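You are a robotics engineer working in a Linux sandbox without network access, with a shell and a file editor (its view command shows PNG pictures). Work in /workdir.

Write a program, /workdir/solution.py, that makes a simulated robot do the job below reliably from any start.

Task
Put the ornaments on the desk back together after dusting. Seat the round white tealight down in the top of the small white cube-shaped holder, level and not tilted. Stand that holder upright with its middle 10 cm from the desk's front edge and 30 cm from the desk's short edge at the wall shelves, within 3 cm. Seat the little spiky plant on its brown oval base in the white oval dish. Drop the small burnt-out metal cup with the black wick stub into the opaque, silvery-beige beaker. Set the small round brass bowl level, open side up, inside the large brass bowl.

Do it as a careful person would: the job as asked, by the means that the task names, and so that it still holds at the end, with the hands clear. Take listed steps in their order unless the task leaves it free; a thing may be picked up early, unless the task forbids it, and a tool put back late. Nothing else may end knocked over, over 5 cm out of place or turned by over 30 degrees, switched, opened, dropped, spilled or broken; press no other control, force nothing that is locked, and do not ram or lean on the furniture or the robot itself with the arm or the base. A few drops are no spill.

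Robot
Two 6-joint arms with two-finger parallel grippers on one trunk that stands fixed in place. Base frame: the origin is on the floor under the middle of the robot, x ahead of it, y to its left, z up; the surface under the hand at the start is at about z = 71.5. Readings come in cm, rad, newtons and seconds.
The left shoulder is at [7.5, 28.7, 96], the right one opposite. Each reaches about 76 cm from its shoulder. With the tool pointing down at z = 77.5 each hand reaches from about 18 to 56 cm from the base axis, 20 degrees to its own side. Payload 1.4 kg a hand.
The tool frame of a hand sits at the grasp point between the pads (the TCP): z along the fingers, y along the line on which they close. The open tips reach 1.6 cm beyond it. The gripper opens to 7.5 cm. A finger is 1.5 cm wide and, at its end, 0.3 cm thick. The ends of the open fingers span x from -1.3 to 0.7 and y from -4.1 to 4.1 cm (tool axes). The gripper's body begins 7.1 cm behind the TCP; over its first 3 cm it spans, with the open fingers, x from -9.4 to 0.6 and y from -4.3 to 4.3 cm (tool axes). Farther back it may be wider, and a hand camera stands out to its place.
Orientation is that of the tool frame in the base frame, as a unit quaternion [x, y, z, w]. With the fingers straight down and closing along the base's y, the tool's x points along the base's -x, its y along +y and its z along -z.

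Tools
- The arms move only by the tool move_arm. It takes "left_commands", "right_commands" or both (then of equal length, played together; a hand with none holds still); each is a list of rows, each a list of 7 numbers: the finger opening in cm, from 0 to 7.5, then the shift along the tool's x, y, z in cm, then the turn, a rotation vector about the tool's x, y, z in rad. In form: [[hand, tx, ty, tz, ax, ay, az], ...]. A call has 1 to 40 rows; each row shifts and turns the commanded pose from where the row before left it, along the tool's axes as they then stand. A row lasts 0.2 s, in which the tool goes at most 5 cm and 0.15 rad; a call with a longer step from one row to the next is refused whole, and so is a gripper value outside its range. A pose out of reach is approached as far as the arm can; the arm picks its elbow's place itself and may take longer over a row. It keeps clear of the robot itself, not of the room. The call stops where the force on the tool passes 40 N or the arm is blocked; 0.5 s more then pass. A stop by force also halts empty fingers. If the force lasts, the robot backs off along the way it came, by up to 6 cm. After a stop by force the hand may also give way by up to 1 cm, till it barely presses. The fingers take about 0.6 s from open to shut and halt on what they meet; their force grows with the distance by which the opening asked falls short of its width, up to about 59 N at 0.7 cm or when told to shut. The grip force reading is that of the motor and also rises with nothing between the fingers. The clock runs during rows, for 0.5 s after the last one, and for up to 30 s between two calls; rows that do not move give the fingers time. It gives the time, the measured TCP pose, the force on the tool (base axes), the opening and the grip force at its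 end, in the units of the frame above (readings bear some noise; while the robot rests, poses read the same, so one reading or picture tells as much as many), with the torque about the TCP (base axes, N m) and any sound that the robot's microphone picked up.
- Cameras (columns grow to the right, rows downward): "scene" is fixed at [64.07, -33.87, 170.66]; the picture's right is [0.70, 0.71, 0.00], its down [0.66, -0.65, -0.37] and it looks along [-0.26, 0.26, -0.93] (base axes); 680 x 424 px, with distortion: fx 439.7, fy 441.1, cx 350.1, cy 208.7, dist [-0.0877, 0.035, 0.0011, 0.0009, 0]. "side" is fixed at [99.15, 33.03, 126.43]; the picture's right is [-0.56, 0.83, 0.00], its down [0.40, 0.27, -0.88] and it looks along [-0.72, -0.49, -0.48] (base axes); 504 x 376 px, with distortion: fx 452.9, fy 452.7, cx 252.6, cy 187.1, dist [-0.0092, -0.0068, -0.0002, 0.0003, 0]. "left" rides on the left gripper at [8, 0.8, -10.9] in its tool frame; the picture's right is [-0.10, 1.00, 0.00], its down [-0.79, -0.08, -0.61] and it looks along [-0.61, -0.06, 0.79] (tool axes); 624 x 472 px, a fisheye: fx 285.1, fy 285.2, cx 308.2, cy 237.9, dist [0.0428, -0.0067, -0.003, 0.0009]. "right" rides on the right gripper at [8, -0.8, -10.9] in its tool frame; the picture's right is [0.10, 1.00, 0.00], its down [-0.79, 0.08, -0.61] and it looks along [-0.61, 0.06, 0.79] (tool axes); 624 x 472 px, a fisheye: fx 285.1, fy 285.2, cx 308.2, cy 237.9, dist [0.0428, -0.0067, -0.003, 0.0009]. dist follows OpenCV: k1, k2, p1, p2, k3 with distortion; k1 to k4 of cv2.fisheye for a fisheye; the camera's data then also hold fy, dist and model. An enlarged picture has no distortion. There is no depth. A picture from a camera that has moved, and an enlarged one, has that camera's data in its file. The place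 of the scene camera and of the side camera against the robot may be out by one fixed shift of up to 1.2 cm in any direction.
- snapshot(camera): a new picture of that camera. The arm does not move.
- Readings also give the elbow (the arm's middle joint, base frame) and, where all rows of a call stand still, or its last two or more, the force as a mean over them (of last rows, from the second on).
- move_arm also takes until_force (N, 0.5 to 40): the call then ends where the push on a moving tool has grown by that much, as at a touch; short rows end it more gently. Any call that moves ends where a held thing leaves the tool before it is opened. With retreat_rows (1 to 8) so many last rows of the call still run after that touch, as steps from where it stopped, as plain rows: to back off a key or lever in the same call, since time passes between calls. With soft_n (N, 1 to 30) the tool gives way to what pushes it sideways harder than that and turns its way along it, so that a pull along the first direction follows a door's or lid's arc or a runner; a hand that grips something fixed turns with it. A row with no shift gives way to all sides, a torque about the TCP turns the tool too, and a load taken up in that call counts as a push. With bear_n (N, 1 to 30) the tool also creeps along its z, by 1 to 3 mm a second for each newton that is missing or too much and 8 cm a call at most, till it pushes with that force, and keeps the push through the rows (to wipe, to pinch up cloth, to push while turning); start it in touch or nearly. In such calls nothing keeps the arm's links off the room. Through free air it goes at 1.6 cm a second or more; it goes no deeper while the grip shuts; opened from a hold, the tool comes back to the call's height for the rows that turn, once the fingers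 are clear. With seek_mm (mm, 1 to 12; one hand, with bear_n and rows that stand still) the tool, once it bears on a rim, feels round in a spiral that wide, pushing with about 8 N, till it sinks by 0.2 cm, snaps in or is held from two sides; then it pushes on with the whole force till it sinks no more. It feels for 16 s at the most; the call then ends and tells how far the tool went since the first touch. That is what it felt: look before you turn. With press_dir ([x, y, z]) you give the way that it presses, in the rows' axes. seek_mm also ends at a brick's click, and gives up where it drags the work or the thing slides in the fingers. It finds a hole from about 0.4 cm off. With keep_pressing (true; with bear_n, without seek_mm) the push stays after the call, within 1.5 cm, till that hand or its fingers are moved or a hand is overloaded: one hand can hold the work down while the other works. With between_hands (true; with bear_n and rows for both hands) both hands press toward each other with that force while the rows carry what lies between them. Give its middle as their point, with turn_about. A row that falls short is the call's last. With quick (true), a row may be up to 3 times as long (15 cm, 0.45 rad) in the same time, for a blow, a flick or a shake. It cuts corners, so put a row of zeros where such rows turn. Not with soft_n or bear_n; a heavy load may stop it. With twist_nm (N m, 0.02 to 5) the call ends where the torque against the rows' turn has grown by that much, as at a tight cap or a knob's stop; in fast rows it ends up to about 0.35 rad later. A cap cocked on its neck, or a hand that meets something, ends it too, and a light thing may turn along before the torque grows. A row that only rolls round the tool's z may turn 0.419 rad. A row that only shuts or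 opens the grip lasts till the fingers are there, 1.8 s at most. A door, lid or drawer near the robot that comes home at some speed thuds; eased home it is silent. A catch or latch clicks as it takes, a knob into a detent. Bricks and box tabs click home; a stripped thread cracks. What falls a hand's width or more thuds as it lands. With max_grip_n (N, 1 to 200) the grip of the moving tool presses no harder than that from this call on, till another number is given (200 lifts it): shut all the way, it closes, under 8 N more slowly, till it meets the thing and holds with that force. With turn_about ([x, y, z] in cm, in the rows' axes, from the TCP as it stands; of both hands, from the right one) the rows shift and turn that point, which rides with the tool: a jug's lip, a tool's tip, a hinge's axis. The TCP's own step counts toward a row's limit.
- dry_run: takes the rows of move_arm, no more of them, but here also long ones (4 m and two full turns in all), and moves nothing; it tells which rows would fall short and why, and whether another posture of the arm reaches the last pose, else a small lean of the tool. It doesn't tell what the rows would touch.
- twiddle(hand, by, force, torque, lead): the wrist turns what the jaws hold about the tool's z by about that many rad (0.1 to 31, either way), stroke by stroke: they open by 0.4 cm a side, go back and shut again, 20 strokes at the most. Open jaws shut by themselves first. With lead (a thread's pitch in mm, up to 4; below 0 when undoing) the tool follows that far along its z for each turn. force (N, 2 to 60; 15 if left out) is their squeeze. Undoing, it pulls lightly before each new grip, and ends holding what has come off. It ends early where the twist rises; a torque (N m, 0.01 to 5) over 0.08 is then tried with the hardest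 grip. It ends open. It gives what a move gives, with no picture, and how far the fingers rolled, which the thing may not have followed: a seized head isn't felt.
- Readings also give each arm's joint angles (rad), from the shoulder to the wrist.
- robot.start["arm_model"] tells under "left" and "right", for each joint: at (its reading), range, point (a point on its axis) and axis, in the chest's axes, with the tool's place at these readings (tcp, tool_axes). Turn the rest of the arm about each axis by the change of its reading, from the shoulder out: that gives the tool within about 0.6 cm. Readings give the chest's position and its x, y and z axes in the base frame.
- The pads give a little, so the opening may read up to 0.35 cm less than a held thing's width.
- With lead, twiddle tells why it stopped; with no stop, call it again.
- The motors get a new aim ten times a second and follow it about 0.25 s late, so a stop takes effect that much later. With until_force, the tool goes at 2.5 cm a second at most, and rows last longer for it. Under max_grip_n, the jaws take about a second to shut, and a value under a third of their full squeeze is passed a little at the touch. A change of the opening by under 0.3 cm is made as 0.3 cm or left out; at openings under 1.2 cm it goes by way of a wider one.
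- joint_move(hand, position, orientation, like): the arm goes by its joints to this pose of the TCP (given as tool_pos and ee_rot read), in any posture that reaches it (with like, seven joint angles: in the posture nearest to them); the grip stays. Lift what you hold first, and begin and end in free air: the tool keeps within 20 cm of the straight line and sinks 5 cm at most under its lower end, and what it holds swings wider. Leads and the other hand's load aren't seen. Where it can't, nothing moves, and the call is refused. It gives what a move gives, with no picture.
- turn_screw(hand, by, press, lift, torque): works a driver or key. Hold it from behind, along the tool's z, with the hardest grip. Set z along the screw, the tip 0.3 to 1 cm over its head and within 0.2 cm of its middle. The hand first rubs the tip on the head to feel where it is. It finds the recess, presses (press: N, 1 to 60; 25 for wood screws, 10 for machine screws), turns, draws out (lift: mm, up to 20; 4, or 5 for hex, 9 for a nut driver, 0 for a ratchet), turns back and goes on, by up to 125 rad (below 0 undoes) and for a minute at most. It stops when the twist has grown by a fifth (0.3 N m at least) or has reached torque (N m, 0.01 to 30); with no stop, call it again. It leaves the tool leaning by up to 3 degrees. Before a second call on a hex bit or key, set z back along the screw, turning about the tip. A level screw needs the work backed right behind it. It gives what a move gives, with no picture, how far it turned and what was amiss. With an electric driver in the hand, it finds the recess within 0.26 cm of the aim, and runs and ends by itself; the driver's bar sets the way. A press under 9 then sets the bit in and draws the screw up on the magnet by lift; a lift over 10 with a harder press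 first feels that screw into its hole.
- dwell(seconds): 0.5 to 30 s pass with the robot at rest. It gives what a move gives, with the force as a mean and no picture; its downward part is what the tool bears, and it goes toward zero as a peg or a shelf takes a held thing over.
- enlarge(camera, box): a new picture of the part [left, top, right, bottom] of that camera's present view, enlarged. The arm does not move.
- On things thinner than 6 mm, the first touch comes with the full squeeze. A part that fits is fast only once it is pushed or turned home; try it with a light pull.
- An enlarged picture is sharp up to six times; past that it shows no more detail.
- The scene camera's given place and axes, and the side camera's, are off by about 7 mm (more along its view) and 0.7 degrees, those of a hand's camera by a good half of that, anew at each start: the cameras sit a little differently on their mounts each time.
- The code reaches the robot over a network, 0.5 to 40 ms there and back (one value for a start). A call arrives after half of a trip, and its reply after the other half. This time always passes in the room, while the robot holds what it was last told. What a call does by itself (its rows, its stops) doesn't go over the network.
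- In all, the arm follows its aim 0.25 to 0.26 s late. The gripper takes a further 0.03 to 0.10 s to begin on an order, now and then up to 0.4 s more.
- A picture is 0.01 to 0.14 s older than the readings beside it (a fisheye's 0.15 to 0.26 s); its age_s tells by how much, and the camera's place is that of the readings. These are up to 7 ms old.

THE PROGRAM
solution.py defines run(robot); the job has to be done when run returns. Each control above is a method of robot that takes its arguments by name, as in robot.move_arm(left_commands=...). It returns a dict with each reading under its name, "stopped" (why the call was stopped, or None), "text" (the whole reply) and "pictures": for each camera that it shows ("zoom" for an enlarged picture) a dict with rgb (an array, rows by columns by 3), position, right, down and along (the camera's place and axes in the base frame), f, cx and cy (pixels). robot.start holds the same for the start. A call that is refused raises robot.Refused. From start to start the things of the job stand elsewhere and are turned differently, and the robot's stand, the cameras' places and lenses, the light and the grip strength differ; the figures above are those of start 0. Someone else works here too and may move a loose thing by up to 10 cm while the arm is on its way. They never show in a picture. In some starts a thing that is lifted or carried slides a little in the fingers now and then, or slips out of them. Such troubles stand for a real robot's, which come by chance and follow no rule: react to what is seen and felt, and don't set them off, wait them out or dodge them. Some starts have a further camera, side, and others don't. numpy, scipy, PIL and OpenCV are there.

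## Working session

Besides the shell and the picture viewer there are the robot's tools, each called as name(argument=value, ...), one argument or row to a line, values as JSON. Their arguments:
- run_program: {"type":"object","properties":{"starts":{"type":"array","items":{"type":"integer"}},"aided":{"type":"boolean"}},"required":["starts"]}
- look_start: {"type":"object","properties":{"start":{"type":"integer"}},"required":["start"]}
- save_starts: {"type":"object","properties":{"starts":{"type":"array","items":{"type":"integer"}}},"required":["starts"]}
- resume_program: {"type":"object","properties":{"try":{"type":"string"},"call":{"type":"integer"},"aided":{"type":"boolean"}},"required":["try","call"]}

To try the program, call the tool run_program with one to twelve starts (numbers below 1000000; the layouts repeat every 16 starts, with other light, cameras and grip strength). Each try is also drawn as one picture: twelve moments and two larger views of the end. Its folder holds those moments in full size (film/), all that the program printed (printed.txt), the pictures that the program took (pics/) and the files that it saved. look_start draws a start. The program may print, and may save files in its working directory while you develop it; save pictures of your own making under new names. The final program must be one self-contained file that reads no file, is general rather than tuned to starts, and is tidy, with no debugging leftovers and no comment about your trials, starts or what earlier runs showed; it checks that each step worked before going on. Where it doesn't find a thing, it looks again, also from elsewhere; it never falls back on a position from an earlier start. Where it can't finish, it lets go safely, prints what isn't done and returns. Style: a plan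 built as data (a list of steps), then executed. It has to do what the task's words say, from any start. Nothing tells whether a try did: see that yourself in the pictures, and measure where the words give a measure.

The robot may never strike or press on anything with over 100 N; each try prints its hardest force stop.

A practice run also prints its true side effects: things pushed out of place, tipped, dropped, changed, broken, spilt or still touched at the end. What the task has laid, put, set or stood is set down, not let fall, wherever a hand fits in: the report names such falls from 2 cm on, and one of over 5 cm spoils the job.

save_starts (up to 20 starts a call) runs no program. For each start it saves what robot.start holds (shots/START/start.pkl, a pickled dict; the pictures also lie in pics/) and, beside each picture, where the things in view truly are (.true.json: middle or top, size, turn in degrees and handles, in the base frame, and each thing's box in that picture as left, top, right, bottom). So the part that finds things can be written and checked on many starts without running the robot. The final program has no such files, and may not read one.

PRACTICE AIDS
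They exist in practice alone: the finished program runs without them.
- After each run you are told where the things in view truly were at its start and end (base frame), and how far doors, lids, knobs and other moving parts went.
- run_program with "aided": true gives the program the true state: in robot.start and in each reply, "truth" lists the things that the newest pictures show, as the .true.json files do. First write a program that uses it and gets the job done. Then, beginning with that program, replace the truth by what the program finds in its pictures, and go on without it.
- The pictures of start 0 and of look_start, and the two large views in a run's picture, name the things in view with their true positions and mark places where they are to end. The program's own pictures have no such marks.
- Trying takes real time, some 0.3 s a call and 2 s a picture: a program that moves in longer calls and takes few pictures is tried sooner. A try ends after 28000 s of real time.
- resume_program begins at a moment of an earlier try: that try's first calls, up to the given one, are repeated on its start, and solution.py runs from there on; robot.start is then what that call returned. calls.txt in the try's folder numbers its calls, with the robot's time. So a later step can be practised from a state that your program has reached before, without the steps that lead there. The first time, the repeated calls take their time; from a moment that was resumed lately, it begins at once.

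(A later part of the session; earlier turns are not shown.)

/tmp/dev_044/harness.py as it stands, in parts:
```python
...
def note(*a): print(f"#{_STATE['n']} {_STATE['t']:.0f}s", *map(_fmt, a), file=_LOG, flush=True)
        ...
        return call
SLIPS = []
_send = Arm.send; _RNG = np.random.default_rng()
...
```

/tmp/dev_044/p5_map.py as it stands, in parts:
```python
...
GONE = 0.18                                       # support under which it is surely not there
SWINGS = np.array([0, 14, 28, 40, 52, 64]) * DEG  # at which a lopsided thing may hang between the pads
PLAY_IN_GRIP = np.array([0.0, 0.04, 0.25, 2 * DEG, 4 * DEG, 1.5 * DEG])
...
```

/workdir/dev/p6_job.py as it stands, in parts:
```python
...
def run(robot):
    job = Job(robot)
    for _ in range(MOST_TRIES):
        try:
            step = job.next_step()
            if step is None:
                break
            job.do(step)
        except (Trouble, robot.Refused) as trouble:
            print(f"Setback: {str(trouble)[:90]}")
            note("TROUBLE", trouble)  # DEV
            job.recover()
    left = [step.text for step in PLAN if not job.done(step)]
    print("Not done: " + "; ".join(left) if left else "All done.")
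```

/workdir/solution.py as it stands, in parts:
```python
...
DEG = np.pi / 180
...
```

```bash
cd /workdir && cat dev/t49.py | head -30; python dev/t49.py 045_start132 | awk '$1>=119 && $1<=143' | cut -c1-210;  python dev/t49.py 045_start136 | awk '$1>=115 && $1<=147' | cut -c1-210
```

```text
from an import *
run=sys.argv[1]
for k in load(run):
    T={x['name']:x for x in k['truth'] or []}
    p=T.get('air plant'); d=T.get('oval dish')
    P=k['places']
    print(k['n'],k['tag'],p and (p['centre'],p['yaw'],p.get('tilt')),d and (d['centre'],d['yaw']),'| est',P['plant'][:3,3] if 'plant' in P else None,'plant' in P and np.array([yaw_of(P['plant']),swing_of(P['plant']),np.arcsin(P['plant'][2,1])])/DEG, k['arm'] and (k['arm']['tool'][:3,3],k['arm']['tool'][:3,1],k['arm']['tool'][:3,2]))
120 look ([35.2, 28.4, 77.2], -17.0, 0) ([49.6, 29.4, 74.3], -98.0) | est [34.86 30.43 71.5 ] [-17.44   0.    -0.  ] (array([34.07, 30.38, 79.78]), array([ 0.31,  0.95, -0.  ]), array([ 0.47, -0.15, -0.87]))
123 look ([35.2, 28.4, 77.2], -17.0, 0) ([49.6, 29.4, 74.3], -98.0) | est [34.97 30.44 71.5 ] [-17.39   0.    -0.  ] (array([34.24, 30.58, 75.99]), array([ 0.32,  0.95, -0.  ]), array([ 0.47, -0.16, -0.87]))
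125 look ([35.2, 28.2, 77.3], -17.0, 0) ([49.6, 29.4, 74.3], -98.0) | est [34.89 30.22 71.5 ] [-21.84   0.    -0.  ] (array([34.23, 30.63, 75.79]), array([ 0.32,  0.95, -0.01]), array([ 0.47, -0.16, -0.87]))
127 look ([34.9, 28.3, 79.7], -16.0, 1) ([49.6, 29.4, 74.3], -98.0) | est [34.34 30.3  73.84] [-21.59   3.59  -0.26] (array([33.89, 30.61, 78.19]), array([ 0.32,  0.95, -0.01]), array([ 0.45, -0.16, -0.88]))
130 look ([49.9, 29.1, 85.8], -86.0, 2) ([49.6, 29.4, 74.3], -98.0) | est [49.42 32.54 80.34] [-90.81  15.19  -0.32] (array([49.51, 32.19, 84.55]), array([1.  , 0.04, 0.01]), array([ 0.03, -0.52, -0.85]))
132 look ([49.8, 28.4, 83.3], -87.0, 2) ([49.6, 29.4, 74.3], -98.0) | est [49.41 31.81 77.72] [-91.78  14.99  -0.39] (array([49.49, 31.48, 81.91]), array([1.  , 0.02, 0.02]), array([ 0.03, -0.52, -0.85]))
134 look ([49.5, 27.9, 80.3], -87.0, 2) ([49.6, 29.4, 74.3], -98.0) | est [49.06 31.35 74.72] [-92.12  15.82  -0.93] (array([49.16, 30.97, 78.93]), array([1.  , 0.02, 0.02]), array([ 0.02, -0.52, -0.85]))
136 look ([49.6, 27.8, 78.1], -87.0, 3) ([49.6, 29.4, 74.3], -98.0) | est [49.27 31.18 72.48] [-91.38  15.81   0.08] (array([49.3 , 30.8 , 76.69]), array([1.  , 0.03, 0.03]), array([ 0.04, -0.52, -0.85]))
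141 look ([49.7, 27.7, 77.8], -85.0, 0) ([49.6, 29.4, 74.3], -98.0) | est [49.27 31.18 72.1 ] [-91.38  15.81   0.08] (array([49.33, 29.66, 89.2 ]), array([0.98, 0.21, 0.03]), array([-0.01,  0.2 , -0.98]))
142 down ([49.7, 27.7, 77.8], -85.0, 0) ([49.6, 29.4, 74.3], -98.0) | est [49.27 31.18 72.1 ] [-91.38  15.81   0.08] (array([49.33, 29.66, 89.2 ]), array([0.98, 0.21, 0.03]), array([-0.01,  0.2 , -0.98]))
116 look ([38.9, 29.3, 77.2], -1.0, 0) ([51.7, 31.5, 74.3], -95.0) | est [38.83 31.21 71.5 ] [ 0.93  0.   -0.  ] (array([38.14, 31.25, 75.91]), array([0.01, 1.  , 0.01]), array([ 0.49,  0.01, -0.87]))
118 look ([38.9, 29.4, 77.2], -1.0, 0) ([51.7, 31.5, 74.3], -95.0) | est [38.87 31.29 71.5 ] [ 1.65  0.   -0.  ] (array([38.19, 31.21, 75.84]), array([0.01, 1.  , 0.01]), array([ 0.49,  0.  , -0.87]))
120 look ([38.3, 29.4, 79.3], -1.0, 2) ([51.7, 31.5, 74.3], -95.0) | est [37.78 31.35 73.54] [1.44 5.49 0.51] (array([37.46, 31.25, 77.96]), array([0.01, 1.  , 0.01]), array([ 0.46, -0.  , -0.89]))
123 look ([51.8, 31.0, 87.1], 90.0, 3) ([51.7, 31.5, 74.3], -95.0) | est [51.49 32.34 81.39] [92.56  0.35 -1.81] (array([51.44, 31.62, 85.73]), array([-1.  , -0.01, -0.03]), array([ 0.02,  0.55, -0.84]))
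125 look ([52.0, 31.5, 84.4], 90.0, 3) ([51.7, 31.5, 74.3], -95.0) | est [51.42 32.82 78.63] [92.87  1.45  1.19] (array([51.56, 32.16, 82.99]), array([-1.,  0., -0.]), array([ 0.  ,  0.55, -0.83]))
127 look ([52.1, 32.0, 81.4], 90.0, 4) ([51.7, 31.5, 74.3], -95.0) | est [51.59 33.53 75.53] [93.4  -0.01  0.1 ] (array([51.65, 32.77, 79.88]), array([-1.  , -0.01, -0.02]), array([ 0.01,  0.57, -0.82]))
129 look ([51.9, 32.0, 79.6], 91.0, 4) ([51.7, 31.5, 74.3], -95.0) | est [51.38 32.7  73.88] [92.59 11.52 -0.78] (array([51.36, 32.88, 78.13]), array([-1.  , -0.01, -0.02]), array([ 0.01,  0.57, -0.82]))
133 look ([52.0, 32.6, 80.3], 91.0, 4) ([51.7, 31.5, 74.3], -95.0) | est [51.47 33.54 74.61] [92.46 10.17 -0.52] (array([51.48, 33.64, 78.83]), array([-1.  , -0.02, -0.01]), array([-0.  ,  0.57, -0.82]))
135 look ([52.2, 32.7, 78.9], 91.0, 4) ([51.7, 31.5, 74.3], -95.0) | est [51.7  33.7  73.16] [92.47  9.46 -0.95] (array([51.69, 33.75, 77.4 ]), array([-1.  , -0.02, -0.01]), array([-0.  ,  0.57, -0.82]))
137 look ([52.1, 32.1, 78.5], 92.0, 13) ([51.7, 31.5, 74.3], -95.0) | est [51.4  34.23 72.65] [93.91 -0.15  0.15] (array([51.52, 33.57, 76.84]), array([-1.  , -0.04,  0.01]), array([-0.04,  0.7 , -0.72]))
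139 look ([52.1, 32.5, 78.3], 91.0, 10) ([51.7, 31.5, 74.3], -95.0) | est [51.5  34.94 72.46] [92.42 -2.22 -0.29] (array([51.57, 34.13, 76.62]), array([-1.  , -0.02,  0.01]), array([-0.02,  0.72, -0.69]))
145 look ([52.0, 32.9, 77.8], 85.0, 0) ([51.7, 31.5, 74.3], -95.0) | est [51.5  34.94 72.1 ] [92.42 -2.22 -0.29] (array([50.39, 37.39, 92.47]), array([-1.  , -0.09, -0.04]), array([ 0.04, -0.1 , -0.99]))
146 down ([52.0, 32.9, 77.8], 85.0, 0) ([51.7, 31.5, 74.3], -95.0) | est [51.5  34.94 72.1 ] [92.42 -2.22 -0.29] (array([50.39, 37.39, 92.47]), array([-1.  , -0.09, -0.04]), array([ 0.04, -0.1 , -0.99]))
```

```bash
cd /workdir && cat dev/an.py; cat dev/t45.py; cat dev/t48.py; cat dev/t50.py
```

```text
from common import *
HALF={'tealight':.85,'burnt-out cup':.75,'holder':3.0,'small bowl':2.67,'large bowl':3.75,'beaker':4.75,'dish':2.75,'plant':5.75}
def load(run): return pickle.load(open(f'/workdir/runs/{run}/kept.pkl','rb'))
def tru(k): return {NAMES[t['name']]:np.r_[t['centre'][:2],t['foot_top_z'][0],t['tilt'],t['yaw']] for t in k['truth'] or [] if t['name'] in NAMES and 'centre' in t}
def view_of(run,k,mask=True):
    files=sorted(glob.glob(f'/workdir/runs/{run}/pics/*.png')); files=[f for f in files if not os.path.basename(f).startswith('000')]
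    pics=[]
    for d in k['pics']:
        p=Picture({**d,'rgb':cv2.imread(files[d['index']-1])[...,::-1].copy()})
        if k['arm'] and mask:
            a=Arm.__new__(Arm); a.gap=k['arm']['gap']; a.mount=k['arm']['mount']; a.without_hand(p)
        pics.append(p)
    v=View(pics[:1],k['camera'].copy())
    for p in pics[1:]: v.add(p)
    return v
def crop(v,places,point,i=-1,half=150,size=520,names=None):
    p=v.pictures[i]; k=size/(2*half); u=(v.pixels(p,point)*k).astype(int); h=size//2; H,W=(np.array(p.free.shape)*k).astype(int); u=np.clip(u,[0,0],[W,H])
    return cv2.copyMakeBorder(draw(v,places,p,k,names),h,h,h,h,0)[u[1]:u[1]+size,u[0]:u[0]+size]
if __name__=='__main__':
    run=sys.argv[1]; K=load(run); T0=tru(K[0]); off=np.mean([K[0]['places'][n][:2,3]-T0[n][:2] for n in T0 if n in K[0]['places']],0)
    for k in K:
        a=k['arm']
        if a and a['load']:
            n=list(a['load'])[0]; T=tru(k); e=a['tool']@a['load'][n]; c=CONTAINERS.get(n)
            if n not in T: continue
            o=k['places'][c][:2,3]-T[c][:2] if c in T else off
            print(k['n'],n[:6],'err',np.r_[e[:2,3]-o,e[2,3]]-T[n][:3],'tilt',round(tilt_of(e)/DEG,1),T[n][3],'held',a['load'][n][:3,3],'read-true z',round(a['reading'][2,3]-T[n][2],2),len(k['pics']))
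from an import *
class R: pass
r=R(); r.start=pickle.load(open('shots/0/start.pkl','rb')); LAST=[]
def note(*a): LAST[:]=a[2]
import an,common; common.note=note; Map.watch_load.__globals__['note']=note
for d in [d for b in sys.argv[1:] for d in sorted(glob.glob(f'runs/{b}*'))]:
    run=os.path.basename(d)
    if not os.path.exists(d+'/kept.pkl'): continue
    K=load(run); held=None; out=[]; t0=time.time()
    for i,k in enumerate(K):
        a=k['arm']
        if not(a and 'plant' in a['load']): held=None; continue
        if held is None: held=inverse(K[i-1]['arm']['tool'])@K[i-1]['places']['plant']; fam='F180' if held[0,0]>0 else 'F0'
        m=Map(r,None); m.places=dict(k['places']); arm=Arm.__new__(Arm); arm.mount=a['mount']; arm.load={'plant':held}
        m.watch_load(arm,view_of(run,k)); held=arm.load['plant']; t=[x for x in k['truth'] if x['name']=='air plant']
        n=len(LAST)-2*len(SWINGS)
        out.append(f"{t[0]['tilt'] if t else '?'}>{swing_of(m.places['plant'])/DEG:.0f}({max(LAST[n:])-max(LAST[:n]):+.2f})")
    if out: print(run,fam,' '.join(out),round((time.time()-t0)/len(out),1),flush=True)
from an import *
LAST=[]
def note(*a):
    if a[0]=='resting': LAST[:]=a[1]
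find_thing.__globals__['note']=note
class R: pass
r=R(); r.start=pickle.load(open('shots/0/start.pkl','rb')); M={'survey':[],'down':[]}
for d in [d for b in sys.argv[1:] for d in sorted(glob.glob(f'runs/{b}*'))]:
    run=os.path.basename(d)
    if not os.path.exists(d+'/kept.pkl'): continue
    seen=set()
    for k in load(run):
        t=tru(k).get('plant')
        if t is None or k['tag']=='look' or t[2]<60: continue
        key=(k['tag'],*t.round(0))
        if key in seen or (k['tag']=='down' and length(k['camera'][:2,3]-t[:2])>13): continue
        seen.add(key); v=view_of(run,k); P=without(k['places'],['plant']); LAST.clear()
        if k['tag']=='down':
            m=Map(r,None); m.places=P; ok=m.find_near(v,'plant',np.r_[t[:2],DESK_Z],5,0.3); g=m.places.get('plant')
        else: g,s=find_thing(v,'plant',P,Overhead(v,8).guesses('plant',desk_colour(v,P)))
        if not LAST: print(run,k['n'],k['tag'],'none',t[3]); continue
        S=[a+b for a,b in LAST]; mg=max(S[0],S[2])-max(S[1],S[3])
        if t[3]>10 or mg<0.2 or LAST[int(np.argmax(S))][1]<0.25: print(run,k['n'],k['tag'],t[3:],None if g is None else (round(swing_of(g)/DEG),round(yaw_of(g)/DEG)),np.array(LAST).ravel(),round(mg,2),flush=True)
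        if t[3]<=10: M[k['tag']].append(mg); i=int(np.argmax(S)); M.setdefault(k['tag']+'_tuft',[]).append(LAST[i][1]); M.setdefault(k['tag']+'_score',[]).append(LAST[i][0]*min(1,0.6+2*LAST[i][1]))
print({k:(len(v),np.percentile(v,[0,10,50])) for k,v in M.items() if v})
from an import *
import re
rows=[]
for d in sorted(glob.glob('runs/0*')):
    run=os.path.basename(d)
    if not os.path.exists(d+'/kept.pkl'): continue
    try: K=load(run)
    except Exception: continue
    log=open(d+'/log.txt').read() if os.path.exists(d+'/log.txt') else ''
    cur=None
    for i,k in enumerate(K):
        a=k.get('arm')
        if not(a and 'plant' in a['load']):
            if cur: rows.append(cur)
            cur=None; continue
        t=tru(k).get('plant') if k['truth'] else None
        if cur is None:
            if i==0 or not K[i-1]['arm']: continue
            g=inverse(K[i-1]['places']['plant'])@K[i-1]['arm']['tool']
            m=re.search(r'm%d \w n=1 g=0.0.*gap=(\S+) gf=(\S+)'%(K[i-1]['n']-1),log)
            cur=dict(run=run,side=a['side'],fam='F180' if g[0,0]>0 else 'F0',tcp=g[:3,3],tilt=np.degrees(np.arcsin(g[0,2])),yaw=np.degrees(np.arcsin(g[0,1])),lean=np.degrees(np.arcsin(g[2,1])),grip=m and m.groups(),tl=[],gaps=[])
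        if t is not None: cur['tl'].append(int(t[3])); cur['gaps'].append(a['gap'])
    if cur: rows.append(cur)
for r in rows:
    if r['tl'] and (max(r['tl'])>20 or r['fam']=='F0' or r['run'][:3] in('036','040')): print(r['run'],r['side'][0],r['fam'],r['tcp'],round(r['tilt']),round(r['yaw']),round(r['lean']),r['grip'],r['tl'][:7],r['gaps'][:3])
print(Counter((r['fam'],max(r['tl'])>20) for r in rows if r['tl']))
```

```bash
cd /workdir && du -sh runs; df -h /workdir | tail -1; cat dev/common.py | head -8; sed 's/^for d in \[d for b/SWINGS=np.array([0,30,41,52,64])*DEG; Map.watch_load.__globals__["SWINGS"]=SWINGS\nfor d in [d for b/' dev/t45.py > dev/t45b.py; (timeout 560 python dev/t45.py 045 044 > /tmp/a.txt 2>&1 &) ; timeout 560 python dev/t45b.py 045 044 > /tmp/b.txt 2>&1; sleep 15; paste -d'\n' /tmp/a.txt /tmp/b.txt | sed 's/^04._start//; s/([^)]*)//g' | cut -c1-150
```

```text
8.8G	runs
/dev/vda        252G   11G   71G  14% /
import sys,pickle,glob,json,os,time
sys.path[:0]=['/workdir','/workdir/dev']
from mont import mont
from tools_truth import truth as _truth
for f in sorted(glob.glob('/workdir/dev/p[0-9]_*.py')): exec(compile(open(f).read(),f,'exec'))
np.set_printoptions(precision=2,suppress=True,linewidth=200)
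NAMES={'tealight':'tealight','spent tealight':'burnt-out cup','tealight holder':'holder','air plant':'plant','oval dish':'dish','candle glass':'beaker','small metal bowl':'small bowl','large metal bowl':'large bowl'}
def true_places(s):
123 F180 2>-1 1>-0 1>-0 1>0 1>0 0>0 1.3
123 F180 2>-1 1>-0 1>-0 1>0 1>0 0>0 1.2
132 F0 1>4 2>15 2>15 2>16 3>16 1.5
132 F0 1>4 2>2 2>3 2>4 3>4 1.4
133 F180 1>-2 2>-0 2>0 2>-0 2>0 2>0 1.2
133 F180 1>-2 2>-0 2>0 2>-0 2>0 2>0 1.1
134 F180 1>-1 1>-0 1>0 1>1 1>1 0>0 1.3
134 F180 1>-1 1>-0 1>0 1>1 1>1 0>0 1.1
135 F180 1>-2 1>1 1>-1 0>-1 0>-1 0>-1 1.3
135 F180 1>-2 1>1 1>-1 0>-1 0>-1 0>-1 1.3
136 F0 2>5 3>0 3>1 4>-0 4>12 4>10 4>9 13>-0 10>-2 1.2
136 F0 2>5 3>0 3>1 4>-0 4>2 4>2 4>1 13>-8 10>-10 1.0
137 F180 2>-0 2>1 2>0 2>1 2>1 1>0 1.2
137 F180 2>-0 2>1 2>0 2>1 2>1 1>0 1.1
138 F180 1>1 1>-1 1>-0 1>-0 1>0 1>0 1.3
138 F180 1>1 1>-1 1>-0 1>-0 1>0 1>0 1.1
139 F180 1>-1 1>-0 1>0 1>0 1>1 1>1 1.3
139 F180 1>-1 1>-0 1>0 1>0 1>1 1>1 1.1
140 F0 1>4 3>4 7>0 7>0 8>0 7>-0 1.6
140 F0 1>4 3>4 7>0 7>0 8>0 7>-0 1.4
141 F180 1>-1 1>-0 1>1 0>0 2>0 3>-0 3>-0 0.8
141 F180 1>-1 1>-0 1>1 0>0 2>0 3>-0 3>-0 1.3
142 F180 15>16 16>16 16>16 16>15 16>14 16>14 15>13 11>10 1.2
142 F180 15>13 16>13 16>14 16>14 16>14 16>16 15>16 11>13 0.8
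113 F180 1>-4 4>-1 4>0 4>0 4>0 4>-0 4>1 4>-1 1.3
113 F180 1>-4 4>-1 4>0 4>0 4>0 4>-0 4>1 4>-1 1.2
121 F180 2>0 2>0 2>-0 3>1 2>0 1.3
121 F180 2>0 2>0 2>-0 3>1 2>0 1.2
122 F180 1>-0 1>1 1>-0 1>-0 1>0 0>-1 1.4
122 F180 1>-0 1>1 1>-0 1>-0 1>0 0>-1 1.1
123 F180 1>1 40>40 41>42 40>41 41>42 41>43 1>3 1>-2 2>-1 2>-0 2>1 2>1 2>1 1>0 1.1
123 F180 1>1 40>40 41>42 40>41 41>41 41>42 1>-1 1>-2 2>-1 2>-0 2>1 2>1 2>1 1>0 1.2
124 F0 36>27 37>30 37>30 36>30 36>33 4>9 1>5 5>1 5>0 5>1 5>1 6>1 7>-0 1.5
124 F0 36>30 37>33 37>34 36>35 36>33 4>3 1>5 5>1 5>0 5>1 5>1 6>1 7>-0 1.3
125 F180 1>-0 2>0 1>2 2>1 1>-2 2>-3 3>-2 2>-1 1.5
125 F180 1>-0 2>0 1>2 2>1 1>-2 2>-3 3>-2 2>-1 1.2
126 F180 1>-2 3>1 2>-0 1>0 1>1 1>1 1.1
126 F180 1>-2 3>1 2>-0 1>0 1>1 1>1 1.2
127 F0 1>3 2>8 9>-2 8>-2 8>-2 7>-1 6>0 7>-0 1.4
127 F0 1>3 2>8 9>-2 8>-2 8>-2 7>-1 6>0 7>-0 1.5
128 F180 1>2 2>-0 2>-2 1>3 4>0 5>-0 1.3
128 F180 1>2 2>-0 2>-2 1>3 4>0 5>-0 0.8
129 F180 1>-4 3>-2 4>-0 3>0 3>0 4>1 3>1 3>-1 1.1
129 F180 1>-4 3>-2 4>-0 3>0 3>0 4>1 3>1 3>-1 1.3
130 F180 1>-2 4>0 3>1 3>1 3>1 1>-0 0.8
130 F180 1>-2 4>0 3>1 3>1 3>1 1>-0 1.2
131 F180 1>-1 1>1 2>-0 3>-0 3>0 3>1 0.9
131 F180 1>-1 1>1 2>-0 3>-0 3>0 3>1 1.1
```

```bash
cd /workdir && python - <<'EOF'
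import sys; sys.path.insert(0,'/workdir/dev'); from ed import sub
sub('p5_map.py', 'SWINGS = np.array([0, 14, 28, 40, 52, 64]) * DEG  # at', 'SWINGS = np.array([0, 30, 41, 52, 64]) * DEG      # at')
sub('p6_job.py', '''        except (Trouble, robot.Refused) as trouble:
            print(f"Setback: {str(trouble)[:90]}")
            note("TROUBLE", trouble)  # DEV
''', '''        except (Trouble, robot.Refused, ValueError, LookupError, cv2.error) as trouble:
            print(f"Setback: {str(trouble)[:90]}")
            note("TROUBLE", trouble, "" if isinstance(trouble, Trouble) else traceback.format_exc())  # DEV
''')
EOF
grep -n "traceback" dev/harness.py | head -2; python build.py && sed -i 's/^SLIPS = \[\]/SLIPS = ["tealight", "holder", "plant", "burnt-out cup", "small bowl"]/' solution.py && grep -n "^SLIPS" solution.py; rm -rf runs/00[2-9]_* runs/01[0-7]_*/pics; du -sh runs
```

```text
4:import pickle, time, traceback
50:    except Exception: note(traceback.format_exc()); print(traceback.format_exc()[-400:])
1893 lines
1876:SLIPS = ["tealight", "holder", "plant", "burnt-out cup", "small bowl"]
5.0G	runs
```

run_program(
  starts=[143,144,145,146,147,148,149,150],
  aided=true,
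)

```text
start 143: the program ran to its end; ended at 743 s after 496 calls; force stops 0; side effects: none; picture: runs/046_start143/film.png
truly, at the start (base frame, cm): tealight middle [43.0, 12.4, 72.3], turned -98.0 degrees; tealight holder top [41.8, 1.8, 75.3], turned 22.0 degrees; tealight holder middle [41.8, 1.8, 74.5], turned 22.0 degrees; desk top [76.5, -35.0, 71.5], turned -90.0 degrees; air plant middle [38.9, 28.7, 77.2], turned 53.0 degrees; white dish top [55.9, 14.2, 72.1], turned 93.0 degrees; spent tealight middle [45.4, -7.4, 72.3], turned 14.0 degrees; candle glass middle [54.7, -4.7, 76.2], turned 109.0 degrees; small metal bowl middle [41.8, -22.0, 74.2], turned -75.0 degrees; metal bowl top [63.0, -24.0, 71.9], turned -90.0 degrees
truly, at the end (base frame, cm): tealight middle [44.1, 9.6, 76.1], turned 2.0 degrees; tealight holder top [44.4, 9.6, 75.3], turned 135.0 degrees; tealight holder middle [44.4, 9.6, 74.5], turned 135.0 degrees; desk top [76.5, -35.0, 71.5], turned -90.0 degrees; air plant middle [56.1, 13.9, 77.8], turned -80.0 degrees; white dish top [55.9, 14.2, 72.1], turned 93.0 degrees; spent tealight middle [54.7, -4.5, 73.1], turned -9.0 degrees; candle glass middle [54.7, -4.7, 76.2], turned 109.0 degrees; small metal bowl middle [63.6, -23.9, 74.6], turned -124.0 degrees; metal bowl top [63.0, -24.0, 71.9], turned -90.0 degrees; timer dial middle [45.4, -76.6, 75.9], turned to 0.0 degrees (shut 0.0, open 270.0)
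truly, parts that move: timer dial turns from 0 (shut) to 270 (open) degrees: 0 at the start, 0 to 0 on the way, 0 at the end
Setback: the left arm stopped on its way (the held thing left the tool)
Setback: the left arm stopped on its way (the held thing left the tool)
Setback: the left arm stopped on its way (stopped in row 4 (left hand): the held thing left the too
Setback: the plant has left the hand
Setback: the right arm stopped on its way (the held thing left the tool)
Setback: the right arm stopped on its way (the held thing left the tool)
All done.

start 144: the program ran to its end; ended at 1970 s after 1248 calls; force stops 0; side effects: tealight holder tipped; tealight holder on the floor; tealight on the floor; tealight holder was dropped, not set down; picture: runs/046_start144/film.png
truly, at the start (base frame, cm): tealight middle [51.4, 0.8, 72.3], turned 65.0 degrees; tealight holder top [33.1, -0.3, 75.3], turned -137.0 degrees; tealight holder middle [33.1, -0.3, 74.5], turned -137.0 degrees; desk top [71.5, -40.0, 71.5], turned -90.0 degrees; air plant middle [33.7, 16.9, 77.2], turned -164.0 degrees; white dish top [50.0, 15.0, 72.1], turned -90.0 degrees; spent tealight middle [34.6, -14.8, 72.3], turned 110.0 degrees; candle glass middle [48.0, -10.8, 76.2], turned 127.0 degrees; small metal bowl middle [35.4, -41.9, 74.2], turned -177.0 degrees; metal bowl top [58.0, -29.0, 71.9], turned -90.0 degrees; large metal bowl middle [58.0, -29.0, 75.2], turned -90.0 degrees; oval dish middle [50.0, 15.0, 74.3], turned -90.0 degrees
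truly, at the end (base frame, cm): tealight middle [28.5, -39.2, 0.8], turned 139.0 degrees; tealight holder top [31.7, 25.7, 2.9], turned -131.0 degrees; tealight holder middle [31.2, 25.1, 2.8], turned -131.0 degrees; desk top [71.5, -40.0, 71.5], turned -90.0 degrees; air plant middle [31.1, 20.8, 74.4], turned 165.0 degrees; white dish top [50.0, 15.0, 72.1], turned -90.0 degrees; spent tealight middle [70.8, -50.4, 1.9], turned 76.0 degrees; candle glass middle [48.0, -10.8, 76.2], turned 127.0 degrees; small metal bowl middle [58.5, -29.5, 74.6], turned -143.0 degrees; metal bowl top [58.0, -29.0, 71.9], turned -89.0 degrees; timer dial middle [40.4, -81.6, 75.9], turned to 0.0 degrees (shut 0.0, open 270.0)
truly, parts that move: timer dial turns from 0 (shut) to 270 (open) degrees: 0 at the start, 0 to 0 on the way, 0 at the end; left pedal turns from 0 (shut) to 360 (open) degrees: -0 at the start, -0 to -0 on the way, -0 at the end; start key slides from 0 (shut) to 2 (open) mm: -0 at the start, -0 to -0 on the way, -0 at the end
Setback: the right arm stopped on its way (the held thing left the tool)
Setback: the left arm stopped on its way (the held thing left the tool)
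Setback: the plant has left the hand
Setback: the plant is not found
Setback: the plant is not found
Setback: the plant is not found
Setback: the plant is still missing
Setback: the plant is still missing
Setback: the plant is still missing
Setback: the right arm stopped on its way (the held thing left the tool)
Setback: the burnt-out cup is not found
Setback: the tealight does not sit right
Setback: the fingers close to 5.2 cm, which is not the tealight
Setback: the holder is not found
Setback: the holder is not found
Setback: the holder is not found
Setback: the burnt-out cup is not found
Setback: the burnt-out cup is not found
Setback: the burnt-out cup is still missing
Setback: the burnt-out cup is still missing
Setback: the tealight is not found
Setback: the right arm stopped on its way (the held thing left the tool)
Setback: the holder is still missing
Setback: the burnt-out cup is still missing
Not done: seat the tealight in its holder; stand the holder 10 cm from the front edge and 30 cm from the short edge; seat the plant in the oval dish; drop the burnt-out cup into the beaker

start 145: the program ran to its end; ended at 908 s after 672 calls; force stops 0; side effects: air plant on the floor; picture: runs/046_start145/film.png
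truly, at the start (base frame, cm): tealight middle [59.3, -3.3, 72.3], turned -123.0 degrees; tealight holder top [37.7, -1.6, 75.3], turned 68.0 degrees; tealight holder middle [37.7, -1.6, 74.5], turned 68.0 degrees; desk top [76.5, -40.0, 71.5], turned -90.0 degrees; air plant middle [39.0, 22.5, 77.2], turned -160.0 degrees; white dish top [54.8, 21.9, 72.1], turned 71.0 degrees; spent tealight middle [42.6, -11.4, 72.3], turned 75.0 degrees; candle glass middle [55.7, -12.1, 76.2], turned 172.0 degrees; small metal bowl middle [39.7, -27.5, 74.2], turned -180.0 degrees; metal bowl top [63.0, -29.0, 71.9], turned -90.0 degrees; oval dish middle [54.8, 21.9, 74.3], turned 71.0 degrees; large metal bowl middle [63.0, -29.0, 75.2], turned -90.0 degrees
truly, at the end (base frame, cm): tealight middle [44.3, 4.8, 76.1], turned -149.0 degrees; tealight holder top [44.2, 4.6, 75.3], turned 61.0 degrees; tealight holder middle [44.2, 4.6, 74.5], turned 61.0 degrees; desk top [76.5, -40.0, 71.5], turned -90.0 degrees; air plant middle [-101.0, -6.5, 2.8], turned 100.0 degrees; white dish top [54.8, 21.9, 72.1], turned 71.0 degrees; spent tealight middle [48.8, -8.2, 73.1], turned 65.0 degrees; candle glass middle [48.9, -8.0, 76.2], turned 172.0 degrees; small metal bowl middle [63.6, -29.0, 74.6], turned 128.0 degrees; metal bowl top [63.0, -29.0, 71.9], turned -90.0 degrees
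truly, parts that move: timer dial turns from 0 (shut) to 270 (open) degrees: 0 at the start, 0 to 0 on the way, 0 at the end
Setback: the left arm stopped on its way (the held thing left the tool)
Setback: the hand meets something on its way to the tealight
Setback: the left arm stopped on its way (the held thing left the tool)
Setback: the plant is not found
Setback: the plant is not found
Setback: the plant is not found
Setback: the plant is still missing
Setback: the plant is still missing
Setback: the plant is still missing
Setback: the burnt-out cup has left the hand
Setback: the plant is still missing
Setback: the plant is still missing
Not done: seat the plant in the oval dish

start 146: the program ran to its end; ended at 897 s after 532 calls; force stops 0; side effects: none; picture: runs/046_start146/film.png
truly, at the start (base frame, cm): tealight middle [42.0, -10.5, 72.3], turned 64.0 degrees; tealight holder top [39.6, -3.7, 75.3], turned 178.0 degrees; tealight holder middle [39.6, -3.7, 74.5], turned 178.0 degrees; air plant middle [33.4, 30.6, 77.2], turned 90.0 degrees; white dish top [51.3, 12.9, 72.1], turned 92.0 degrees; spent tealight middle [35.6, -12.5, 72.3], turned -100.0 degrees; candle glass middle [54.1, -3.8, 76.2], turned 7.0 degrees; small metal bowl middle [36.5, -33.0, 74.2], turned 6.0 degrees; metal bowl top [58.0, -24.0, 71.9], turned -90.0 degrees; oval dish middle [51.3, 12.9, 74.3], turned 92.0 degrees; large metal bowl middle [58.0, -24.0, 75.2], turned -90.0 degrees; massage ball middle [66.0, 7.0, 75.2], turned -90.0 degrees; massage ball middle [66.0, -1.0, 75.2], turned -90.0 degrees
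truly, at the end (base frame, cm): tealight middle [39.0, 9.6, 76.1], turned 47.0 degrees; tealight holder top [39.1, 9.7, 75.3], turned 180.0 degrees; tealight holder middle [39.1, 9.7, 74.5], turned 180.0 degrees; desk top [71.5, -35.0, 71.5], turned -90.0 degrees; air plant middle [52.6, 10.0, 77.3], turned -133.0 degrees; spent tealight middle [53.9, -3.8, 73.1], turned -34.0 degrees; candle glass middle [54.1, -3.8, 76.2], turned 7.0 degrees; small metal bowl middle [58.5, -24.0, 74.6], turned 46.0 degrees; metal bowl top [58.0, -24.0, 71.9], turned -90.0 degrees; timer dial middle [40.4, -76.6, 75.9], turned to 0.0 degrees (shut 0.0, open 270.0); stretch timer middle [40.0, -80.0, 73.3], turned -90.0 degrees
truly, parts that move: timer dial turns from 0 (shut) to 270 (open) degrees: 0 at the start, 0 to 0 on the way, 0 at the end; left pedal turns from 0 (shut) to 360 (open) degrees: -0 at the start, -0 to -0 on the way, -0 at the end; start key slides from 0 (shut) to 2 (open) mm: -0 at the start, -0 to -0 on the way, -0 at the end
Setback: the right arm stopped on its way (the held thing left the tool)
Setback: the left arm stopped on its way (the held thing left the tool)
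Setback: the plant is not found
Setback: the plant is not found
Setback: the plant is not found
Setback: the plant is still missing
Setback: the plant is still missing
Setback: the plant is still missing
Setback: the burnt-out cup has left the hand
Setback: the plant is still missing
Setback: the right arm stopped on its way (the held thing left the tool)
Setback: the plant is still missing
Not done: seat the plant in the oval dish

start 147: the program ran to its end; ended at 1195 s after 769 calls; force stops 0; side effects: tealight holder tipped; picture: runs/046_start147/film.png
truly, at the start (base frame, cm): tealight middle [32.1, 4.7, 72.3], turned -150.0 degrees; tealight holder top [37.1, -4.9, 75.3], turned -97.0 degrees; tealight holder middle [37.1, -4.9, 74.5], turned -97.0 degrees; desk top [71.5, -35.0, 71.5], turned -90.0 degrees; air plant middle [36.8, 20.9, 77.2], turned 154.0 degrees; white dish top [50.0, 20.0, 72.1], turned -90.0 degrees; spent tealight middle [31.1, -11.4, 72.3], turned -161.0 degrees; candle glass middle [49.9, -3.0, 76.2], turned -80.0 degrees; small metal bowl middle [35.2, -23.5, 74.2], turned -84.0 degrees; metal bowl top [58.0, -24.0, 71.9], turned -90.0 degrees; oval dish middle [50.0, 20.0, 74.3], turned -90.0 degrees
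truly, at the end (base frame, cm): tealight middle [37.0, 2.1, 73.8], turned 165.0 degrees; tealight holder top [36.5, 1.2, 74.0], turned -104.0 degrees; tealight holder middle [36.3, 0.4, 73.9], turned -104.0 degrees; desk top [71.5, -35.0, 71.5], turned -90.0 degrees; air plant middle [50.1, 19.9, 77.8], turned -89.0 degrees; spent tealight middle [49.9, -2.9, 73.1], turned -124.0 degrees; candle glass middle [49.9, -3.0, 76.2], turned -80.0 degrees; small metal bowl middle [58.5, -23.8, 74.6], turned -45.0 degrees; metal bowl top [58.0, -24.0, 71.9], turned -90.0 degrees; timer dial middle [40.4, -76.6, 75.9], turned to 0.0 degrees (shut 0.0, open 270.0); stretch timer middle [40.0, -80.0, 73.3], turned -90.0 degrees; start key middle [38.7, -84.5, 75.1], slid to -0.0 (shut 0.0, open 0.2)
truly, parts that move: timer dial turns from 0 (shut) to 270 (open) degrees: 0 at the start, 0 to 0 on the way, 0 at the end; start key slides from 0 (shut) to 2 (open) mm: -0 at the start, -0 to -0 on the way, -0 at the end; left pedal turns from 0 (shut) to 360 (open) degrees: -0 at the start, -0 to -0 on the way, -0 at the end
Setback: the left arm stopped on its way (the held thing left the tool)
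Setback: the left arm stopped on its way (the held thing left the tool)
Setback: the holder is not found
Setback: the holder is not found
Setback: the right hand's view does not match the map
Setback: the holder is still missing
Setback: the holder is still missing
Setback: the holder is still missing
Setback: the holder is still missing
Setback: the tealight is not found
Setback: the left arm stopped on its way (the held thing left the tool)
Setback: the holder is still missing
Setback: the holder is still missing
Setback: the burnt-out cup has left the hand
Setback: the holder is still missing
Setback: the holder is still missing
Setback: the right arm stopped on its way (the held thing left the tool)
Setback: the holder is still missing
Setback: the holder is still missing
Not done: seat the tealight in its holder; stand the holder 10 cm from the front edge and 30 cm from the short edge

start 148: the program ran to its end; ended at 931 s after 583 calls; force stops 0; side effects: air plant on the floor; picture: runs/046_start148/film.png
truly, at the start (base frame, cm): tealight middle [53.2, 9.7, 72.3], turned 179.0 degrees; tealight holder top [40.4, 4.1, 75.3], turned -3.0 degrees; tealight holder middle [40.4, 4.1, 74.5], turned -3.0 degrees; desk top [71.5, -30.0, 71.5], turned -90.0 degrees; air plant middle [35.2, 28.4, 77.2], turned -17.0 degrees; white dish top [49.6, 29.4, 72.1], turned -98.0 degrees; spent tealight middle [37.9, -3.2, 72.3], turned -2.0 degrees; candle glass middle [50.5, -1.0, 76.2], turned -87.0 degrees; small metal bowl middle [35.6, -18.6, 74.2], turned -175.0 degrees; metal bowl top [57.8, -18.1, 71.9], turned 178.0 degrees; oval dish middle [49.6, 29.4, 74.3], turned -98.0 degrees; large metal bowl middle [57.8, -18.1, 75.2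], turned 178.0 degrees
truly, at the end (base frame, cm): tealight middle [38.1, 14.7, 76.1], turned 157.0 degrees; tealight holder top [38.0, 14.9, 75.3], turned 1.0 degrees; tealight holder middle [38.0, 14.9, 74.5], turned 1.0 degrees; desk top [71.5, -30.0, 71.5], turned -90.0 degrees; air plant middle [-6.4, 36.4, 2.9], turned 165.0 degrees; white dish top [49.6, 29.4, 72.1], turned -98.0 degrees; spent tealight middle [50.3, -1.0, 73.1], turned -71.0 degrees; candle glass middle [50.5, -1.0, 76.2], turned -87.0 degrees; small metal bowl middle [58.2, -18.2, 74.6], turned -107.0 degrees; metal bowl top [57.8, -18.1, 71.9], turned 178.0 degrees; timer dial middle [40.4, -71.6, 75.9], turned to 0.0 degrees (shut 0.0, open 270.0); stretch timer middle [40.0, -75.0, 73.3], turned -90.0 degrees; start key middle [38.7, -79.5, 75.1], slid to -0.0 (shut 0.0, open 0.2)
truly, parts that move: timer dial turns from 0 (shut) to 270 (open) degrees: 0 at the start, 0 to 0 on the way, 0 at the end; start key slides from 0 (shut) to 2 (open) mm: -0 at the start, -0 to -0 on the way, -0 at the end; left pedal turns from 0 (shut) to 360 (open) degrees: -0 at the start, -0 to -0 on the way, -0 at the end
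Setback: the left arm stopped on its way (the held thing left the tool)
Setback: the left arm stopped on its way (the held thing left the tool)
Setback: the right hand's view does not match the map
Setback: the right hand's view does not match the map
Setback: the right hand's view does not match the map
Setback: the plant is still missing
Setback: the plant is still missing
Setback: the plant is still missing
Setback: the left arm stopped on its way (the held thing left the tool)
Setback: the plant is still missing
Setback: the right arm stopped on its way (the held thing left the tool)
Setback: the plant is still missing
Not done: seat the plant in the oval dish

start 149: the program ran to its end; ended at 881 s after 572 calls; force stops 0; side effects: none; picture: runs/046_start149/film.png
truly, at the start (base frame, cm): tealight middle [46.3, 10.5, 72.3], turned 78.0 degrees; tealight holder top [33.5, -1.5, 75.3], turned -16.0 degrees; tealight holder middle [33.5, -1.5, 74.5], turned -16.0 degrees; air plant middle [32.0, 30.0, 77.2], turned 105.0 degrees; white dish top [44.4, 25.0, 72.1], turned -80.0 degrees; spent tealight middle [31.8, -9.5, 72.3], turned -116.0 degrees; candle glass middle [44.6, -2.1, 76.2], turned -37.0 degrees; small metal bowl middle [33.5, -30.5, 74.2], turned 89.0 degrees; metal bowl top [53.0, -24.0, 71.9], turned -90.0 degrees; oval dish middle [44.4, 25.0, 74.3], turned -80.0 degrees; large metal bowl middle [53.0, -24.0, 75.2], turned -90.0 degrees; massage ball middle [61.0, 7.0, 75.2], turned -90.0 degrees; massage ball middle [61.0, -1.0, 75.2], turned -90.0 degrees; ball tray middle [61.0, 3.0, 73.0], turned -90.0 degrees; dumbbell middle [64.0, 20.0, 74.1], turned 5.0 degrees; dumbbell middle [63.0, 30.0, 74.1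], turned -6.0 degrees
truly, at the end (base frame, cm): tealight middle [34.1, 10.7, 76.1], turned 176.0 degrees; tealight holder top [34.2, 10.7, 75.3], turned -133.0 degrees; tealight holder middle [34.2, 10.7, 74.5], turned -133.0 degrees; desk top [66.5, -35.0, 71.5], turned -90.0 degrees; air plant middle [47.5, 25.6, 77.0], turned 94.0 degrees; white dish top [44.4, 25.0, 72.1], turned -80.0 degrees; spent tealight middle [41.5, -9.0, 73.1], turned -117.0 degrees; candle glass middle [42.1, -9.7, 76.2], turned -35.0 degrees; small metal bowl middle [53.8, -24.0, 74.6], turned 44.0 degrees; metal bowl top [53.0, -24.0, 71.9], turned -90.0 degrees; timer dial middle [35.4, -76.6, 75.9], turned to 0.0 degrees (shut 0.0, open 270.0); stretch timer middle [35.0, -80.0, 73.3], turned -90.0 degrees; start key middle [33.7, -84.5, 75.1], slid to -0.0 (shut 0.0, open 0.2)
truly, parts that move: timer dial turns from 0 (shut) to 270 (open) degrees: 0 at the start, 0 to 0 on the way, 0 at the end; start key slides from 0 (shut) to 2 (open) mm: -0 at the start, -0 to -0 on the way, -0 at the end; left pedal turns from 0 (shut) to 360 (open) degrees: -0 at the start, -0 to -0 on the way, -0 at the end
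Setback: the left arm stopped on its way (the held thing left the tool)
Setback: the left arm stopped on its way (the held thing left the tool)
Setback: the plant is not found
Setback: the plant is not found
Setback: the plant is not found
Setback: the plant is still missing
Setback: the plant is still missing
Setback: the plant is still missing
Setback: the burnt-out cup has left the hand
Setback: the plant is still missing
Setback: the right arm stopped on its way (the held thing left the tool)
Setback: the plant is still missing
Not done: seat the plant in the oval dish

start 150: the program ran to its end; ended at 679 s after 395 calls; force stops 0; side effects: none; picture: runs/046_start150/film.png
truly, at the start (base frame, cm): tealight middle [42.6, 4.3, 72.3], turned -41.0 degrees; tealight holder top [28.7, -1.8, 75.3], turned 63.0 degrees; tealight holder middle [28.7, -1.8, 74.5], turned 63.0 degrees; desk top [66.5, -35.0, 71.5], turned -90.0 degrees; air plant middle [29.3, 23.0, 77.2], turned -104.0 degrees; white dish top [43.9, 27.8, 72.1], turned 87.0 degrees; spent tealight middle [34.3, -8.9, 72.3], turned 109.0 degrees; candle glass middle [43.0, -7.1, 76.2], turned -170.0 degrees; small metal bowl middle [30.2, -30.1, 74.2], turned 86.0 degrees; metal bowl top [53.0, -24.0, 71.9], turned -90.0 degrees; large metal bowl middle [53.0, -24.0, 75.2], turned -90.0 degrees; oval dish middle [43.9, 27.8, 74.3], turned 87.0 degrees; massage ball middle [61.0, -1.0, 75.2], turned -90.0 degrees; massage ball middle [61.0, 7.0, 75.2], turned -90.0 degrees; ball tray middle [61.0, 3.0, 73.0], turned -90.0 degrees
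truly, at the end (base frame, cm): tealight middle [34.2, 10.1, 76.1], turned -3.0 degrees; tealight holder top [34.2, 10.1, 75.3], turned 120.0 degrees; tealight holder middle [34.2, 10.1, 74.5], turned 120.0 degrees; desk top [66.5, -35.0, 71.5], turned -90.0 degrees; air plant middle [43.6, 27.7, 77.8], turned -94.0 degrees; white dish top [43.9, 27.8, 72.1], turned 87.0 degrees; spent tealight middle [43.1, -7.0, 73.1], turned 101.0 degrees; candle glass middle [43.0, -7.1, 76.2], turned -170.0 degrees; small metal bowl middle [53.6, -23.7, 74.6], turned -55.0 degrees; metal bowl top [53.0, -24.0, 71.9], turned -90.0 degrees; timer dial middle [35.4, -76.6, 75.9], turned to 0.0 degrees (shut 0.0, open 270.0); stretch timer middle [35.0, -80.0, 73.3], turned -90.0 degrees; oval dish middle [43.9, 27.8, 74.3], turned 87.0 degrees; start key middle [33.7, -84.5, 75.1], slid to -0.0 (shut 0.0, open 0.2)
truly, parts that move: timer dial turns from 0 (shut) to 270 (open) degrees: 0 at the start, 0 to 0 on the way, 0 at the end; start key slides from 0 (shut) to 2 (open) mm: -0 at the start, -0 to -0 on the way, -0 at the end
Setback: the left arm stopped on its way (the held thing left the tool)
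Setback: the left arm stopped on its way (the held thing left the tool)
Setback: the left arm stopped on its way (the held thing left the tool)
Setback: the right arm stopped on its way (the held thing left the tool)
Setback: the right arm stopped on its way (the held thing left the tool)
All done.
```

```bash
cd /workdir && grep -n "INJECT\|TROUBLE\|MOVED\|inspect\| grip \|thud\|sound" runs/046_start144/log.txt | cut -c1-150 | head -50
```

```text
21:#11 8s grip right [-0.7  -0.29  2.06] yaw -158 tilt 148.0 5.46
22:#11 8s grip right [-0.7  -0.29  2.06] yaw -158 tilt 148.0 5.46
67:#44 82s INJECT tealight 10 17 [33.01 -0.75 82.56]
68:#44 82s TROUBLE the right arm stopped on its way (the held thing left the tool) 
82:#55 94s grip left [ 0.08 -0.06  2.25] yaw 142 tilt 180.0 7.39
83:#55 94s grip left [ 0.08 -0.06  2.25] yaw 142 tilt 180.0 7.39
156:#106 178s inspect [0.30 0.26 0.04]
167:#114 185s grip left [-0.6  0.   4.8] yaw 180 tilt 180.0 9.39
168:#114 185s grip left [-0.6  0.   4.8] yaw 180 tilt 180.0 9.39
194:#130 232s INJECT holder 8 12 [38.52  3.14 80.68]
195:#130 232s TROUBLE the left arm stopped on its way (the held thing left the tool) 
225:#153 264s grip left [0.  0.6 4.8] yaw 90 tilt 180.0 9.07
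226:#153 264s grip left [0.  0.6 4.8] yaw 90 tilt 180.0 9.07
277:#182 319s inspect [0.45 0.00 0.00]
288:#190 328s grip left [-0.06 -0.4   4.61] yaw -0 tilt 172.0 8.23
289:#190 328s grip left [-0.06 -0.4   4.61] yaw -0 tilt 172.0 8.23
314:#206 360s INJECT plant 5 9 [33.07 16.56 79.35]
315:#206 360s TROUBLE the plant has left the hand 
427:#274 454s TROUBLE the plant is not found 
538:#341 551s TROUBLE the plant is not found 
649:#408 649s TROUBLE the plant is not found 
662:#418 659s TROUBLE the plant is still missing 
672:#425 659s TROUBLE the plant is still missing 
682:#432 659s TROUBLE the plant is still missing 
692:#439 659s grip right [0.   0.1  2.25] yaw -90 tilt 180.0 8.78
693:#439 659s grip right [0.   0.1  2.25] yaw -90 tilt 180.0 8.78
725:#461 722s INJECT burnt-out cup 16 29 [ 40.74 -15.14  86.88]
726:#461 722s TROUBLE the right arm stopped on its way (the held thing left the tool) 
843:#543 864s TROUBLE the burnt-out cup is not found 
856:#553 873s grip right [ 0.05 -0.09  2.25] yaw 120 tilt 180.0 8.49
857:#553 873s grip right [ 0.05 -0.09  2.25] yaw 120 tilt 180.0 8.49
951:#619 958s MOVED the hand stays 0.7 cm from its aim
1004:#657 1018s inspect [0.20 0.79 0.08]
1005:#657 1018s TROUBLE the tealight does not sit right 
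1018:#667 1027s grip left [-0.08  0.06  2.25] yaw -38 tilt 180.0 7.05
1019:#667 1027s grip left [-0.08  0.06  2.25] yaw -38 tilt 180.0 7.05
1041:#683 1057s TROUBLE the fingers close to 5.2 cm, which is not the tealight 
1149:#758 1180s TROUBLE the holder is not found 
1257:#833 1306s TROUBLE the holder is not found 
1365:#908 1433s TROUBLE the holder is not found 
1475:#985 1568s TROUBLE the burnt-out cup is not found 
1585:#1062 1701s TROUBLE the burnt-out cup is not found 
1598:#1073 1710s TROUBLE the burnt-out cup is still missing 
1608:#1080 1710s TROUBLE the burnt-out cup is still missing 
1713:#1152 1833s TROUBLE the tealight is not found 
1726:#1162 1843s grip right [-0.28 -7.49  5.4 ] yaw 177 tilt 158.5 7.45
1727:#1162 1843s grip right [-0.28 -7.49  5.4 ] yaw 177 tilt 158.5 7.45
1756:#1180 1876s INJECT small bowl 3 15 [ 34.41 -49.62  83.18]
1757:#1180 1876s TROUBLE the right arm stopped on its way (the held thing left the tool) 
1771:#1191 1885s grip right [-0.28  7.49  5.4 ] yaw -177 tilt 158.5 7.44
```

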